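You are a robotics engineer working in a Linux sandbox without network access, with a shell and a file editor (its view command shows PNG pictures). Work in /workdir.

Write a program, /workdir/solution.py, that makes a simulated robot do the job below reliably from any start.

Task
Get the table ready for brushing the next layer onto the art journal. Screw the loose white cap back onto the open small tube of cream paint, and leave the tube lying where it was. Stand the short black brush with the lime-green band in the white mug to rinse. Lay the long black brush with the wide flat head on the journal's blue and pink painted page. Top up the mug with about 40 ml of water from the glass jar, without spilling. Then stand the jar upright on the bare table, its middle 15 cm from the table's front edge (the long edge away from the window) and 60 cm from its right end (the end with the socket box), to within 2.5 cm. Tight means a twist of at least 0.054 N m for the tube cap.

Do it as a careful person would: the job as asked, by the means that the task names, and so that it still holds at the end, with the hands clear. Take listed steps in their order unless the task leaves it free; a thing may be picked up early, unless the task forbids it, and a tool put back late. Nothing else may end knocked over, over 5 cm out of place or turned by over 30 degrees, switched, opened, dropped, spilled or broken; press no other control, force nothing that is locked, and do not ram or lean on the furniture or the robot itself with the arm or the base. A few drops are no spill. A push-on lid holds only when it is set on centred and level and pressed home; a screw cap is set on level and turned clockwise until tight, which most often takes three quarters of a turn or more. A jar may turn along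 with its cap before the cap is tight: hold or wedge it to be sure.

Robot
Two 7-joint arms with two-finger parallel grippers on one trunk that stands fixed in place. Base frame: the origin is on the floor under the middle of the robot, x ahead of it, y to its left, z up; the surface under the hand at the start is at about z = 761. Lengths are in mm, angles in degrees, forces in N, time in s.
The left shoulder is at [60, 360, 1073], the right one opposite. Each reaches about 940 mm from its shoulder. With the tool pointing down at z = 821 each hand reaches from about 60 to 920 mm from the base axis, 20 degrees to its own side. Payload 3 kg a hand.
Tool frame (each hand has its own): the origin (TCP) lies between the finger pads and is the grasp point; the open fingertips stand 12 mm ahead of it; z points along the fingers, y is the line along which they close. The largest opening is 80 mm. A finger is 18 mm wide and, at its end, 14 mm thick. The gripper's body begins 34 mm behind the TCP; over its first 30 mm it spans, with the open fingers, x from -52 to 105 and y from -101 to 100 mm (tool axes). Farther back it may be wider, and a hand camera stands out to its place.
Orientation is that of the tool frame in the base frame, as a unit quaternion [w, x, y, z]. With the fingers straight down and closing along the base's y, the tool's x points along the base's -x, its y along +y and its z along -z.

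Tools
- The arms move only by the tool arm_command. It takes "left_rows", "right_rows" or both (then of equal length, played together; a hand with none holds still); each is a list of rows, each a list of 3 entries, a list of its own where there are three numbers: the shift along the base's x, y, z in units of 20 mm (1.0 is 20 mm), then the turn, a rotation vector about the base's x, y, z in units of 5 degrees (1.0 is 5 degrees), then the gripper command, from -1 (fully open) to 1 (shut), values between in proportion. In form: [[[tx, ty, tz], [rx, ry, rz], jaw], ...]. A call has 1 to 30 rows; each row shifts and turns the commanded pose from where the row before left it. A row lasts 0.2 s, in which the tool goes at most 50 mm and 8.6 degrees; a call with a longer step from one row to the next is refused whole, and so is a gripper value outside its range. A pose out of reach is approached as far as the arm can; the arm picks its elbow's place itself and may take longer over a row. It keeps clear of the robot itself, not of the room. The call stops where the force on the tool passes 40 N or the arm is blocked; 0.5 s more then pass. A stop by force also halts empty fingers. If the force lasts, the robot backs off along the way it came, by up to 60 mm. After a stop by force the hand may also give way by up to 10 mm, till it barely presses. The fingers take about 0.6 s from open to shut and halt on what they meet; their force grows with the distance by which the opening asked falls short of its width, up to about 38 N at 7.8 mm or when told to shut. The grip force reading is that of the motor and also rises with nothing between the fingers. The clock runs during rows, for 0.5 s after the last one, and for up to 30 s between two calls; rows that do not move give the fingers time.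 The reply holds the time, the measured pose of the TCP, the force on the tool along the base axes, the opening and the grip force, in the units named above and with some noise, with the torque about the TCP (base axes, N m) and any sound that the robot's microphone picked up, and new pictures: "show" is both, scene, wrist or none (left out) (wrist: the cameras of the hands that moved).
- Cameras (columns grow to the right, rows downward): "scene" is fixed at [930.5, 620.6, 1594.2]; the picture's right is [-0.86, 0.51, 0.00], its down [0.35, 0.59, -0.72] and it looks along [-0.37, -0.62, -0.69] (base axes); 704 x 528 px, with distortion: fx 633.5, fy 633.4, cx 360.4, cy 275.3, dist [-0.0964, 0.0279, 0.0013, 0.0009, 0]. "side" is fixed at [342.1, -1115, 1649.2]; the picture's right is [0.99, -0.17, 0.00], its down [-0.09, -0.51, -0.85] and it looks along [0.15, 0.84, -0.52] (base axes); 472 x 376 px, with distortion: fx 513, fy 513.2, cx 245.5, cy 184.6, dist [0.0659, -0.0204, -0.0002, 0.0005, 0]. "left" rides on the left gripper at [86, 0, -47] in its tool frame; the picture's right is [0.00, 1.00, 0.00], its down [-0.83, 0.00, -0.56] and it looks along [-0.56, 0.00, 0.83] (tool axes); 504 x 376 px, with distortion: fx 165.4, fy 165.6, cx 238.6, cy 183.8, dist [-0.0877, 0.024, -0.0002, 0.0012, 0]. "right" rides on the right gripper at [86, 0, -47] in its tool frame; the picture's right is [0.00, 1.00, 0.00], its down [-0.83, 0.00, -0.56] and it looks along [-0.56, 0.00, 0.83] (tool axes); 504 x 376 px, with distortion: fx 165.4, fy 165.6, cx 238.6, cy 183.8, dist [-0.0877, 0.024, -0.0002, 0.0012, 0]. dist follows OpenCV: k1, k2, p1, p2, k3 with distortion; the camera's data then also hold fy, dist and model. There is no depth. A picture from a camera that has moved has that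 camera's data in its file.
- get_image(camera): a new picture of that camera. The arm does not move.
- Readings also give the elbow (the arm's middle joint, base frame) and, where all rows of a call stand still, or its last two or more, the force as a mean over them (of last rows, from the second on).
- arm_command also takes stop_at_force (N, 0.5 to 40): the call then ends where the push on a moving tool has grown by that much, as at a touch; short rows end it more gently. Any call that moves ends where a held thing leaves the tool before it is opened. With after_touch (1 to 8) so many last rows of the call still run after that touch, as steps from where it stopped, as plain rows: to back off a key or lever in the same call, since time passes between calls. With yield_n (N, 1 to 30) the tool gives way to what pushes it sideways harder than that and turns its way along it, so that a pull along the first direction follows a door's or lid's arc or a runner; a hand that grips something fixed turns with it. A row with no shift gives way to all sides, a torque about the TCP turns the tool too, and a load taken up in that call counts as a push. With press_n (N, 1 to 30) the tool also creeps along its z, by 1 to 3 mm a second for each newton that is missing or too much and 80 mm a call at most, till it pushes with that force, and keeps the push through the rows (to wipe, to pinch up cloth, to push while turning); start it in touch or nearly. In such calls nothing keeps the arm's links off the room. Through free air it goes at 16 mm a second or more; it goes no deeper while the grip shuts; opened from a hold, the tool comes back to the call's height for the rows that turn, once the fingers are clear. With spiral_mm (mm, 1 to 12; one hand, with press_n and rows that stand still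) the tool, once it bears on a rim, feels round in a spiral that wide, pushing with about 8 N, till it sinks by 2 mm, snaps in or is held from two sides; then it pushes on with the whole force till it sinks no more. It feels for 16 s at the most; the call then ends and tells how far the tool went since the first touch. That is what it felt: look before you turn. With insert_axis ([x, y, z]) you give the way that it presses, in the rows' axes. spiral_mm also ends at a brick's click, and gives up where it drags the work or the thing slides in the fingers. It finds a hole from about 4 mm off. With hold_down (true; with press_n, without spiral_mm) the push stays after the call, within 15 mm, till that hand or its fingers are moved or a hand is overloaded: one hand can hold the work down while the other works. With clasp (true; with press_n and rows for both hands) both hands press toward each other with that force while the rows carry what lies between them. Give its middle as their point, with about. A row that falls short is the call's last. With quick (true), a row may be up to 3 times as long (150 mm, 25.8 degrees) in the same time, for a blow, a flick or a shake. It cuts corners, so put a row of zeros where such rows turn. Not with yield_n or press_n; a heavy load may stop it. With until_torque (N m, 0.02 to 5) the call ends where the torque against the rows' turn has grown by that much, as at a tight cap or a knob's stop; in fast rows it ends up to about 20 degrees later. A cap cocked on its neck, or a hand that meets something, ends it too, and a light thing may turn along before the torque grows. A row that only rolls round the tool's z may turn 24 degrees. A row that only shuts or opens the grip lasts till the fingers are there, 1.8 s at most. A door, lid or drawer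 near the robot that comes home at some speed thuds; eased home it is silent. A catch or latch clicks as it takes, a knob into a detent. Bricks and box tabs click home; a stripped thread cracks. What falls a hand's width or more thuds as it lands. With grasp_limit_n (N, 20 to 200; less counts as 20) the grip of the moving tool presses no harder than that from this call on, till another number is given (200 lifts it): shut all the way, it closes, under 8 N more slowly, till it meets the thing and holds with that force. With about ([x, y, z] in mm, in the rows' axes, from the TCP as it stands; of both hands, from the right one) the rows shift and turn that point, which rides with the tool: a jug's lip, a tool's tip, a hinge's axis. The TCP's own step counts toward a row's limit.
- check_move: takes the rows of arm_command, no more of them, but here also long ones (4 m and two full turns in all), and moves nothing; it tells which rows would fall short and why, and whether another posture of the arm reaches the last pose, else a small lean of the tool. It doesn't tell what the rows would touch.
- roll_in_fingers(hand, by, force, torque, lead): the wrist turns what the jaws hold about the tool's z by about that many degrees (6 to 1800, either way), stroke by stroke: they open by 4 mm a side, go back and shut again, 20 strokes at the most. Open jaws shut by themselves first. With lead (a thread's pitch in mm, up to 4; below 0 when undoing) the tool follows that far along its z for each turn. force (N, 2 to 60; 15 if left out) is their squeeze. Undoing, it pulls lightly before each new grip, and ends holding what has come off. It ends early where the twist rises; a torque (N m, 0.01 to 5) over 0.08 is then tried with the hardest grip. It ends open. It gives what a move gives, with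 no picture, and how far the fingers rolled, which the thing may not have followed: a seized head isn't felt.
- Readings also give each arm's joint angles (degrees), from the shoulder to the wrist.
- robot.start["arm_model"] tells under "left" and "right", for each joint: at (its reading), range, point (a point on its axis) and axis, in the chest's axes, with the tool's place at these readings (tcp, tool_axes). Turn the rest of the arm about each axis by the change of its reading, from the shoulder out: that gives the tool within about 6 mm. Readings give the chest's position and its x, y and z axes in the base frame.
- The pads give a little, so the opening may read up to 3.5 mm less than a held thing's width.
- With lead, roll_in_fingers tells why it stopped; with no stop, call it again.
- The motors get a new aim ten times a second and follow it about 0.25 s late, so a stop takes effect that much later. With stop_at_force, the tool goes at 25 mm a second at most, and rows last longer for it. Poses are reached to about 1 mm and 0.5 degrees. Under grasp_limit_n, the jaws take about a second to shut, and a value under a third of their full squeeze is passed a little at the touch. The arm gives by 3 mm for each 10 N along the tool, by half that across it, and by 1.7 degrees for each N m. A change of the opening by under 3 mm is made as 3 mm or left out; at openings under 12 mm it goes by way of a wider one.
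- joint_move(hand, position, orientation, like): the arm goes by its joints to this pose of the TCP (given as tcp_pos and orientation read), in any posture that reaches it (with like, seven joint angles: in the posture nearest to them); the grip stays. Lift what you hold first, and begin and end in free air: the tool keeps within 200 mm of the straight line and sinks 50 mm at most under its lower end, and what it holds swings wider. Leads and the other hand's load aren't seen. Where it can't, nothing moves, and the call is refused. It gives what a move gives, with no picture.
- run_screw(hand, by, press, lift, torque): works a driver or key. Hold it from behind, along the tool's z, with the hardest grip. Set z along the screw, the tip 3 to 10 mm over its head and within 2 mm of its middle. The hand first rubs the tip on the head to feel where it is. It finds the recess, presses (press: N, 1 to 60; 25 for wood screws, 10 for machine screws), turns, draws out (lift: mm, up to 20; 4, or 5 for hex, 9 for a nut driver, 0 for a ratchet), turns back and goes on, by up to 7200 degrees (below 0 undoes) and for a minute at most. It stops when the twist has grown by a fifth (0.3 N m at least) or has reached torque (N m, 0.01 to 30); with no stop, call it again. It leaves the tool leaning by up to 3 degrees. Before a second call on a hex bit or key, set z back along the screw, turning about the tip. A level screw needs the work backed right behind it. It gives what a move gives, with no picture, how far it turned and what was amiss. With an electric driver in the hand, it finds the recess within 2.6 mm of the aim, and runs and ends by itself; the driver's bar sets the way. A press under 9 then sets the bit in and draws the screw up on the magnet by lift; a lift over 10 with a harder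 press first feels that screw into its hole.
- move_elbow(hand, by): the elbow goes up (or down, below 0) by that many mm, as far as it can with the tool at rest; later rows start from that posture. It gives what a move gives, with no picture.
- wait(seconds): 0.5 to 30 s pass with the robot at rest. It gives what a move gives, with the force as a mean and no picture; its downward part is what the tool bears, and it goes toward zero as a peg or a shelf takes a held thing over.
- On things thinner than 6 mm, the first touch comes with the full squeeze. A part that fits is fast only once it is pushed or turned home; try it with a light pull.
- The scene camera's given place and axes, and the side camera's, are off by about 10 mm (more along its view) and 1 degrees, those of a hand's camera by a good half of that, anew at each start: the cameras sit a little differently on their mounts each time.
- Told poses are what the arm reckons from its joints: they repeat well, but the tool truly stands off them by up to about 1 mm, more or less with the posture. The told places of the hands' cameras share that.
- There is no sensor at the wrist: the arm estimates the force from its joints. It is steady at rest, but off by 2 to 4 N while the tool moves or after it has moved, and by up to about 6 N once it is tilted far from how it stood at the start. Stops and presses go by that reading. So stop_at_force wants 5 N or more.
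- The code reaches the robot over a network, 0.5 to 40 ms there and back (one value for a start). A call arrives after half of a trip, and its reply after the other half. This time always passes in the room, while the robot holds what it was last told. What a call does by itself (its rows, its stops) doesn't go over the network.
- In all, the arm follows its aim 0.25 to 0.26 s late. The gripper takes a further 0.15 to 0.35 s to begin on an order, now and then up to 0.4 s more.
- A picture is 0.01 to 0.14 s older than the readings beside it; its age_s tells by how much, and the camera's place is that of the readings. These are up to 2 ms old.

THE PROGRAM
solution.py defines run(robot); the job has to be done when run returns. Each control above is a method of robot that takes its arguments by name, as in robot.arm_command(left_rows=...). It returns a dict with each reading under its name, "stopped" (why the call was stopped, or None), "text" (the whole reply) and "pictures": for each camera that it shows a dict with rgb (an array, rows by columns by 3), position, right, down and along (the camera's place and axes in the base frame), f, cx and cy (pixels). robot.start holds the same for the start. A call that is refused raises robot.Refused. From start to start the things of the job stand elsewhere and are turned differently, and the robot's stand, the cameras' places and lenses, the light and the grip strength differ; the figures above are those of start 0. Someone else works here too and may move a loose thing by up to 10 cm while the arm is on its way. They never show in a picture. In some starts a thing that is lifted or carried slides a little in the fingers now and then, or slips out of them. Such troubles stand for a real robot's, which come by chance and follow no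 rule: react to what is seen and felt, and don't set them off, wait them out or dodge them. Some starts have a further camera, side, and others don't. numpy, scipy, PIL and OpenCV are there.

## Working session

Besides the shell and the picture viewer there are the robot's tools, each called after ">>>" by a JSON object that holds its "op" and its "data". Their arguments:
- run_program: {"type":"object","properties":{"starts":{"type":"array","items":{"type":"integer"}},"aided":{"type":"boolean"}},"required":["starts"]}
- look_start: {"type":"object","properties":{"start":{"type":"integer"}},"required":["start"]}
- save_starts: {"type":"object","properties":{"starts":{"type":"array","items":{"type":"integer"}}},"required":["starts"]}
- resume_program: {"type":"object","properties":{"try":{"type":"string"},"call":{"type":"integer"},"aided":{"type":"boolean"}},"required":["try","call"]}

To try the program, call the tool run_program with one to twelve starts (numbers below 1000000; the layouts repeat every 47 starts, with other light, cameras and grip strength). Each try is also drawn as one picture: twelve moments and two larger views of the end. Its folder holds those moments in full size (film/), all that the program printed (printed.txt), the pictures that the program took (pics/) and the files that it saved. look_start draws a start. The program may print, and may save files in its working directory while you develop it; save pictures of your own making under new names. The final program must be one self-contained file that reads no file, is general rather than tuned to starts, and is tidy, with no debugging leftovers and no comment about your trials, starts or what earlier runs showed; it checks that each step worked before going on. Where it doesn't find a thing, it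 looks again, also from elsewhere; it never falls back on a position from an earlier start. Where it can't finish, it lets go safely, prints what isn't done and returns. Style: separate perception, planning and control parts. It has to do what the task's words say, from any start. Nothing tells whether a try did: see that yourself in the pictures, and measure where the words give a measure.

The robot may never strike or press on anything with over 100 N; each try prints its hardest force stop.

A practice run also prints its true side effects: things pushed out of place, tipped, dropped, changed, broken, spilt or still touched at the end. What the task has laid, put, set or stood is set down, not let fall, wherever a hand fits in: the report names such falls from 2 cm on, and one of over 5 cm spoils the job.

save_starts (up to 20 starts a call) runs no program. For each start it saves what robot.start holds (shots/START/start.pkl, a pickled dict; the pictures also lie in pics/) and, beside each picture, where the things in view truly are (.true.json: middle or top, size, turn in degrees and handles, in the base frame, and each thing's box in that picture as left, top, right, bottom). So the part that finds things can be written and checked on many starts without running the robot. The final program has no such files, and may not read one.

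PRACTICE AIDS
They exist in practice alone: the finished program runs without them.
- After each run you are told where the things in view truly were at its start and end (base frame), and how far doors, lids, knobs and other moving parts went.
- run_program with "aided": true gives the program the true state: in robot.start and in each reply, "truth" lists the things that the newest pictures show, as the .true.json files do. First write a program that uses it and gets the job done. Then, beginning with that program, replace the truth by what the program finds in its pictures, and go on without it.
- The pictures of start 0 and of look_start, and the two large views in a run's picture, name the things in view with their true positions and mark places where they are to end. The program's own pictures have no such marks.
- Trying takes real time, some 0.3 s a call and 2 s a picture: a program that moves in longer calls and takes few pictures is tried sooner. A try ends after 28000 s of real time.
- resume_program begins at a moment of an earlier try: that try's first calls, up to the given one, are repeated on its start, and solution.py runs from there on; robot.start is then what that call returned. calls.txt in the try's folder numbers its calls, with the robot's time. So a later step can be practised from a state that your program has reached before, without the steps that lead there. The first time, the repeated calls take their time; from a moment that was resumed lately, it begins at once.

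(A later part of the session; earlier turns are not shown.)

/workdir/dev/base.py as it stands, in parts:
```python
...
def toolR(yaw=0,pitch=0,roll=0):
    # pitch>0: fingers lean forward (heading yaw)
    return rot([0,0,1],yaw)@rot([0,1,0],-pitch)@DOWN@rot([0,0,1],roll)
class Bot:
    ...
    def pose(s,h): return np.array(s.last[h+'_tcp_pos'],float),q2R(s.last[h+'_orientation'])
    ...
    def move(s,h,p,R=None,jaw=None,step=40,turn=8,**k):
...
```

View /workdir/tmp/m1.png

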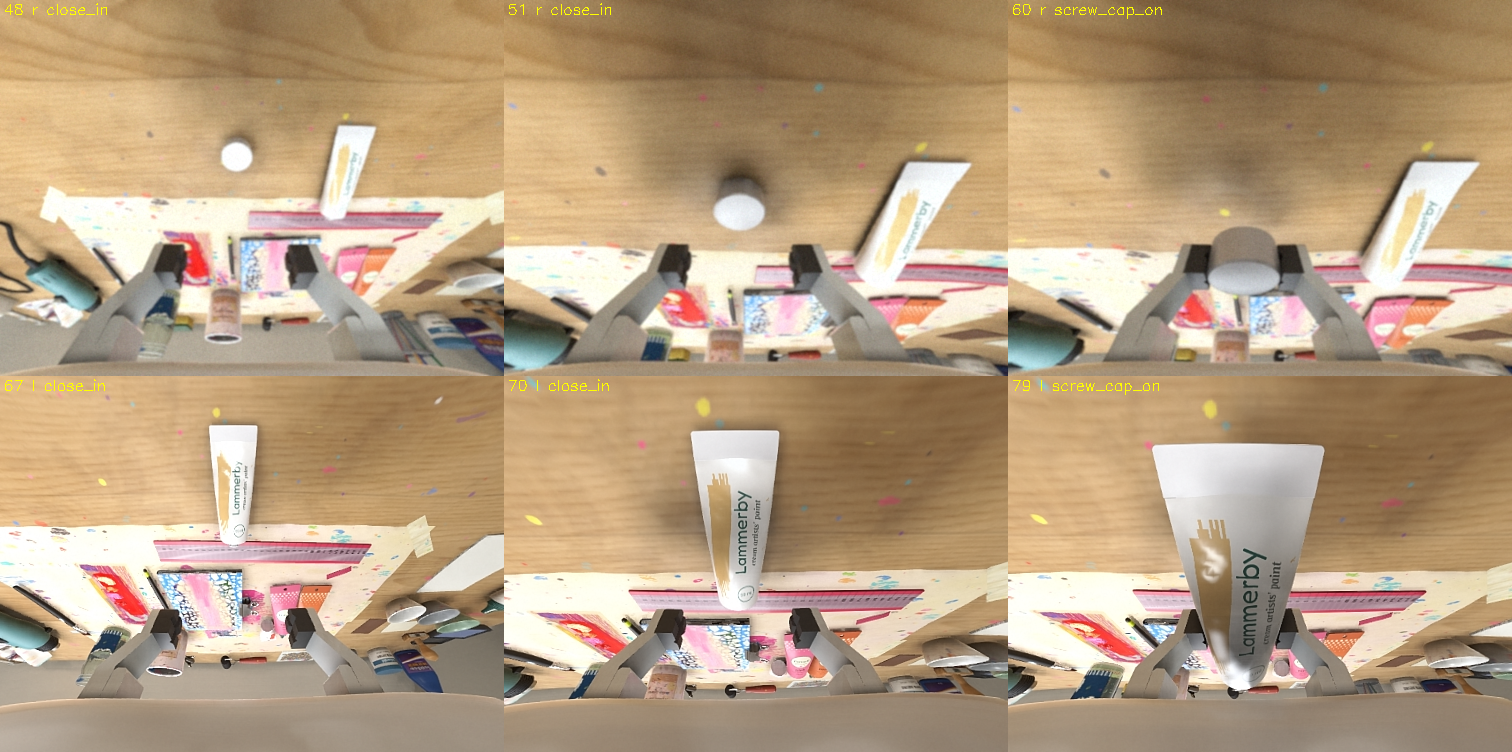

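```bash
cd /workdir && cat > tmp/e.py <<'E'
def run(robot):
    b=Bot(robot); b.jaw['left']=1; b.jaw['right']=1
    def rep(tag):
        r=robot.get_image(camera='left'); p,R=b.pose('left')
        for t in r['truth']:
            if 'small cream' in t['name']: print(tag,b.last['t'],p,'rel',(R.T@(t['centre']-p)).round(1),t['tilt'],b.last['left_grip_width'],b.last['left_grip_force'])
    rep('start'); p,R=b.pose('left')
    for k in range(1,6):
        b.move('left',p+[0,0,50*k],R,step=10); rep('up')
    p,R=b.pose('left')
    for k in range(1,6):
        b.move('left',p+np.array([20,-180,-100])*k/5,toolR(-18*k,7.5+16.5*k),step=10,turn=3); rep('turn')
    for k in range(3):
        b.last=robot.wait(seconds=5); rep('wait')
E
cat dev/base.py tmp/e.py > solution.py
```

```text
(no output)
```

>>> {"op": "resume_program", "data": {"try": "008_start21", "call": 78, "aided": true}}

```text
start 21: the program ran to its end; ended at 151 s after 27 calls; force stops 0; side effects: cream tube was pushed out of place; cream tube is still touched; cream tube/cap is still touched; picture: runs/009_start21/film.png
truly, at the start (base frame, mm): small cream paint tube middle [430.0, 180.0, 772.0], turned -90.0 degrees; lime-banded brush middle [638.0, 29.0, 766.0], turned 1.0 degrees; rinsing mug middle [833.0, 5.0, 810.0], turned -100.0 degrees; wide flat brush middle [708.0, -253.0, 767.0], turned -2.0 degrees; art journal middle [667.0, 122.0, 766.0], turned -89.0 degrees; water jar middle [805.0, -147.0, 825.0], turned 10.0 degrees; table front top [345.0, 100.0, 760.0], turned -90.0 degrees; heat tool switch middle [736.0, -371.0, 816.0], slid to 0.0 (shut 0.0, open 12.0); clip lever middle [670.0, 201.0, 777.0], turned to -1.5 degrees (shut -31.0, open 30.0);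 large pink paint tube middle [682.0, 287.0, 774.0], turned -82.0 degrees; heat tool middle [742.0, -371.0, 786.0], turned 2.0 degrees; bulldog clip middle [669.0, 210.0, 769.0], turned -89.0 degrees; large peach paint tube middle [686.0, 340.0, 774.0], turned -90.0 degrees; tube cap middle [743.0, 258.0, 779.0], turned 100.0 degrees; pink grid ruler middle [524.0, 229.0, 762.0], turned -91.0 degrees; ribbon offcut middle [573.0, 371.0, 762.0], its own corners [[555.0, 388.0, 762.0], [579.0, 349.0, 762.0], [591.0, 355.0, 762.0], [568.0, 393.0, 762.0]], 100% lying open
truly, at the end (base frame, mm): small cream paint tube middle [470.0, -2.0, 951.0], turned -180.0 degrees; lime-banded brush middle [638.0, 29.0, 766.0], turned 1.0 degrees; rinsing mug middle [833.0, 5.0, 810.0], turned -100.0 degrees; wide flat brush middle [708.0, -253.0, 767.0], turned -2.0 degrees; art journal middle [667.0, 122.0, 766.0], turned -89.0 degrees; water jar middle [805.0, -147.0, 825.0], turned 10.0 degrees; table front top [345.0, 100.0, 760.0], turned -90.0 degrees; tube cap middle [350.0, -530.0, 1106.0], turned -110.0 degrees; cream paint dab middle [589.0, -62.0, 765.0], slid to -0.0 (shut 0.0, open 1.0); peach paint dab middle [615.0, -68.0, 765.0], slid to -0.0 (shut 0.0, open 1.0); pink paint dab middle [636.0, -71.0, 765.0], slid to -0.0 (shut 0.0, open 1.0); paint palette middle [659.0, -56.0, 762.0], turned -92.0 degrees; red paint dab middle [663.0, -71.0, 765.0], slid to -0.0 (shut 0.0, open 1.0); painted page middle [667.0, 122.0, 771.0], turned to -0.0 degrees (shut 0.0, open 180.0); pink grid ruler middle [524.0, 229.0, 762.0], turned -91.0 degrees; lime-banded brush bristles middle [725.0, 31.0, 765.0], turned to 0.1 degrees (shut -45.0, open 45.0)
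truly, parts that move: heat tool switch slides from 0 (shut) to 12 (open) mm: 0 at the start, 0 to 0 on the way, 0 at the end; clip lever turns from -31 (shut) to 30 (open) degrees: -1.5 at the start, -1.5 to -1.5 on the way, -1.5 at the end; painted page turns from 0 (shut) to 180 (open) degrees: -0 at the start, -0 to -0 on the way, -0 at the end; cream paint dab slides from 0 (shut) to 1 (open) mm: -0 at the start, -0 to -0 on the way, -0 at the end; lime-banded brush bristles turns from -45 (shut) to 45 (open) degrees: 0.1 at the start, 0.1 to 0.1 on the way, 0.1 at the end; peach paint dab slides from 0 (shut) to 1 (open) mm: -0 at the start, -0 to -0 on the way, -0 at the end; pink paint dab slides from 0 (shut) to 1 (open) mm: -0 at the start, -0 to -0 on the way, -0 at the end; red paint dab slides from 0 (shut) to 1 (open) mm: -0 at the start, -0 to -0 on the way, -0 at the end
start 112.5 [450.5 179.6 830.3] rel [20.8  0.4  0.7] 82 39.3 28.0
up 114.1 [450.6 180.3 880.6] rel [20.8 -0.3 -0.1] 82 39.3 27.1
up 115.7 [450.7 180.1 930.4] rel [21.  -0.   0.7] 82 39.3 27.9
up 117.3 [451.1 179.6 980.4] rel [26.6  0.5  2. ] 83 38.6 26.4
up 118.9 [ 450.4  179.5 1030. ] rel [25.8  0.6  1.7] 83 38.6 26.1
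up 120.7 [ 450.4  179.2 1080.7] rel [25.8 -0.1  1.4] 83 38.6 26.3
turn 123.1 [ 453.2  143.1 1060.9] rel [26.4  0.6  1.2] 66 38.6 26.6
turn 125.5 [ 459.   107.3 1041.2] rel [29.3  0.2  1.6] 49 38.4 25.3
turn 128.9 [ 463.1   71.2 1020.2] rel [29.2 -0.3  1.3] 33 38.4 25.7
turn 131.5 [ 465.9   34.8 1000.2] rel [29.2  0.3  0.9] 16 38.4 25.2
turn 133.9 [ 4.708e+02 -8.000e-01  9.802e+02] rel [29.2  0.3  1.3] 0 38.4 25.3
wait 139.4 [ 4.706e+02 -8.000e-01  9.802e+02] rel [29.2 -0.5  1.3] 0 38.4 25.5
wait 145.0 [ 4.706e+02 -8.000e-01  9.802e+02] rel [29.2 -0.5  1.3] 0 38.4 25.6
wait 150.6 [ 4.706e+02 -8.000e-01  9.802e+02] rel [29.2 -0.5  1.2] 0 38.4 25.2
```

```bash
cd /workdir; ls; cat build.sh; wc -l src/* dev/* tmp/*.py; cat src/p1_geometry.py
```

```text
__pycache__
build.sh
dev
pics
runs
shots
solution.py
src
start0
tmp
#!/bin/bash
cd /workdir
case $1 in
 stub) cat src/p1_geometry.py dev/stub.py src/p3_planning.py src/p4_control.py dev/truthscene.py dev/hooks.py $2 > solution.py;;
 dev) cat src/p1_geometry.py src/p2_perception.py src/p3_planning.py src/p4_control.py dev/hooks.py $2 > solution.py;;
 final) cat src/p1_geometry.py src/p2_perception.py src/p3_planning.py src/p4_control.py > solution.py;;
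esac
python -m py_compile solution.py && wc -l solution.py
  173 src/p1_geometry.py
  542 src/p3_planning.py
  404 src/p4_control.py
   56 dev/base.py
   66 dev/cam.py
   45 dev/hooks.py
   36 dev/kin.py
   17 dev/stub.py
   23 dev/truthscene.py
   21 tmp/c1.py
   22 tmp/c2.py
   28 tmp/c3.py
    9 tmp/dbg1.py
   14 tmp/e.py
   15 tmp/e1.py
   10 tmp/ed.py
   40 tmp/exp_pour.py
   16 tmp/ikcmp.py
   13 tmp/lg.py
   17 tmp/mont.py
   20 tmp/ov.py
   11 tmp/patch.py
   28 tmp/plantest.py
   14 tmp/reach.py
   22 tmp/tab.py
    5 tmp/v.py
 1667 total
"""Gets the table ready for the next layer of the art journal.

The file has four parts: shared geometry, perception (pictures to measurements), planning
(measurements to tool routes) and control (routes to robot calls, with a check after each step).
Lengths are in mm, angles in degrees, volumes in ml; poses are 4x4 matrices in the base frame.
"""
import itertools
from dataclasses import dataclass, field, replace

import cv2
import numpy as np
from scipy import ndimage
from scipy.optimize import brentq, least_squares
from scipy.spatial.transform import Rotation

# ======================================================================================
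# The job, the things and shared geometry
# ======================================================================================

POUR_ML = 40.0
JAR_FROM_FRONT, JAR_FROM_RIGHT = 150.0, 600.0
CAP_TORQUE = 0.1
NOMINAL_TABLE = 761.0

CAP_RADIUS, CAP_HEIGHT = 18.0, 19.0
TUBE_LENGTH, TUBE_RADIUS, TUBE_SLOPE = 132.0, 17.5, 7.5
MUG_RADIUS, MUG_BORE, MUG_HEIGHT, MUG_FLOOR, MUG_HANDLE = 43.0, 39.0, 97.0, 7.0, 76.0
JAR_RADIUS, JAR_NECK, JAR_HEIGHT = 35.5, 31.5, 128.0
JAR_BORE = ((4.0, 33.0), (94.0, 33.0), (111.0, 28.0), (128.0, 28.0))
PAGE_LENGTH, PAGE_WIDTH, PAGE_HEIGHT = 210.0, 148.0, 10.0
BRUSH_LENGTH = {"short brush": 174.0, "long brush": 230.0}
BRUSH_RADIUS = {"short brush": 3.5, "long brush": 5.0}

UP = np.array([0.0, 0.0, 1.0])
TOOL_DOWN = np.diag([-1.0, 1.0, -1.0])
CAMERA_ON_TOOL = np.array([86.0, 0.0, -47.0])


@dataclass(frozen=True)
class Spot:
    """Where a thing is on the table. The yaw points to its neck, bristles or handle."""
    x: float
    y: float
    yaw: float = 0.0

    @property
    def along(self):
        return heading(self.yaw)

    def point(self, z, ahead=0.0):
        return np.array([self.x, self.y, z]) + np.multiply.outer(ahead, self.along)

    def distance(self, other):
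        return float(np.hypot(self.x - other.x, self.y - other.y))


@dataclass
class Scene:
    """All that is known of the table."""
    table: float = NOMINAL_TABLE
    things: dict = field(default_factory=dict)
    clutter: np.ndarray = None
    standing_brush: np.ndarray = None
    jar_goal: Spot = None


def unit(v):
    v = np.asarray(v, float)
    return v / np.maximum(np.linalg.norm(v, axis=-1, keepdims=True), 1e-9)


def wrap(degrees):
    return (degrees + 180.0) % 360.0 - 180.0


def heading(yaw):
    a = np.radians(yaw)
    return np.stack([np.cos(a), np.sin(a), np.zeros_like(a)], -1)


def yaw_of(v):
    return np.degrees(np.arctan2(v[..., 1], v[..., 0]))


def rotation(vector):
    """Rotation matrices from rotation vectors in degrees."""
    vector = np.asarray(vector, float)
    return Rotation.from_rotvec(np.radians(vector).reshape(-1, 3)).as_matrix().reshape(vector.shape + (3,))


def rotation_vector(matrix):
    return np.degrees(Rotation.from_matrix(matrix.reshape(-1, 3, 3)).as_rotvec()).reshape(matrix.shape[:-1])


def turn(axis, degrees):
    return rotation(np.asarray(axis, float) * np.asarray(degrees, float)[..., None])


def tool_axes(yaw=0.0, pitch=0.0, roll=0.0):
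    """Fingers down, then leant towards the yaw by the pitch. At roll 0 the camera trails."""
    return turn(UP, yaw) @ turn([0, -1, 0], pitch) @ TOOL_DOWN @ turn(UP, roll)


def pose(position, axes):
    position = np.asarray(position, float)
    result = np.zeros(np.broadcast_shapes(position.shape[:-1], axes.shape[:-2]) + (4, 4))
    result[..., :3, :3], result[..., :3, 3], result[..., 3, 3] = axes, position, 1.0
    return result


def shifted(poses, offset):
    return pose(poses[..., :3, 3] + offset, poses[..., :3, :3])


def carried(poses, points):
    """Points given in the frame of the poses, in the base frame."""
    return points @ np.swapaxes(poses[..., :3, :3], -1, -2) + poses[..., None, :3, 3]


def difference(a, b):
    """The shift and the rotation vector that lead from pose a to pose b."""
    return b[..., :3, 3] - a[..., :3, 3], rotation_vector(b[..., :3, :3] @ np.swapaxes(a[..., :3, :3], -1, -2))


def between(a, b, share):
    shift, spin = difference(a, b)
    return pose(a[..., :3, 3] + shift * share, rotation(spin * share) @ a[..., :3, :3])


def frame_of(spot):
    return pose(spot.point(0.0), turn(UP, spot.yaw))


def on_page(page, points, margin=0.0):
    local = (points[..., :2] - [page.x, page.y]) @ turn(UP, page.yaw)[:2, :2]
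    return (np.abs(local) < [PAGE_LENGTH / 2 + margin, PAGE_WIDTH / 2 + margin]).all(-1)


def combinations(*choices):
    """One array for each list of choices; together they run through every combination."""
    return [grid.ravel() for grid in np.meshgrid(*map(np.asarray, choices), indexing="ij")]


def ring(radius, z, count=24):
    return heading(np.linspace(0, 360, count, endpoint=False)) * radius + UP * z


class Grid:
    """A square lattice over the table; rows run along x and columns along y."""

    def __init__(self, x0, x1, y0, y1, step):
        self.origin, self.step = np.array([x0, y0], float), step
        self.shape = (int((x1 - x0) / step) + 1, int((y1 - y0) / step) + 1)

    @classmethod
    def around(cls, spot, reach, step):
        return cls(spot.x - reach, spot.x + reach, spot.y - reach, spot.y + reach, step)

    def points(self, z):
        xy = np.moveaxis(np.indices(self.shape), 0, -1) * self.step + self.origin
        return np.dstack([xy, np.full(self.shape, float(z))])

    def place(self, row, column):
        return np.stack([row, column], -1) * self.step + self.origin

    def cells(self, points):
        index = np.rint((points[..., :2] - self.origin) / self.step).astype(np.int32)
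        return index[..., 0].clip(0, self.shape[0] - 1), index[..., 1].clip(0, self.shape[1] - 1)


CLUTTER_GRID = Grid(160, 1120, -720, 720, 4.0)
```

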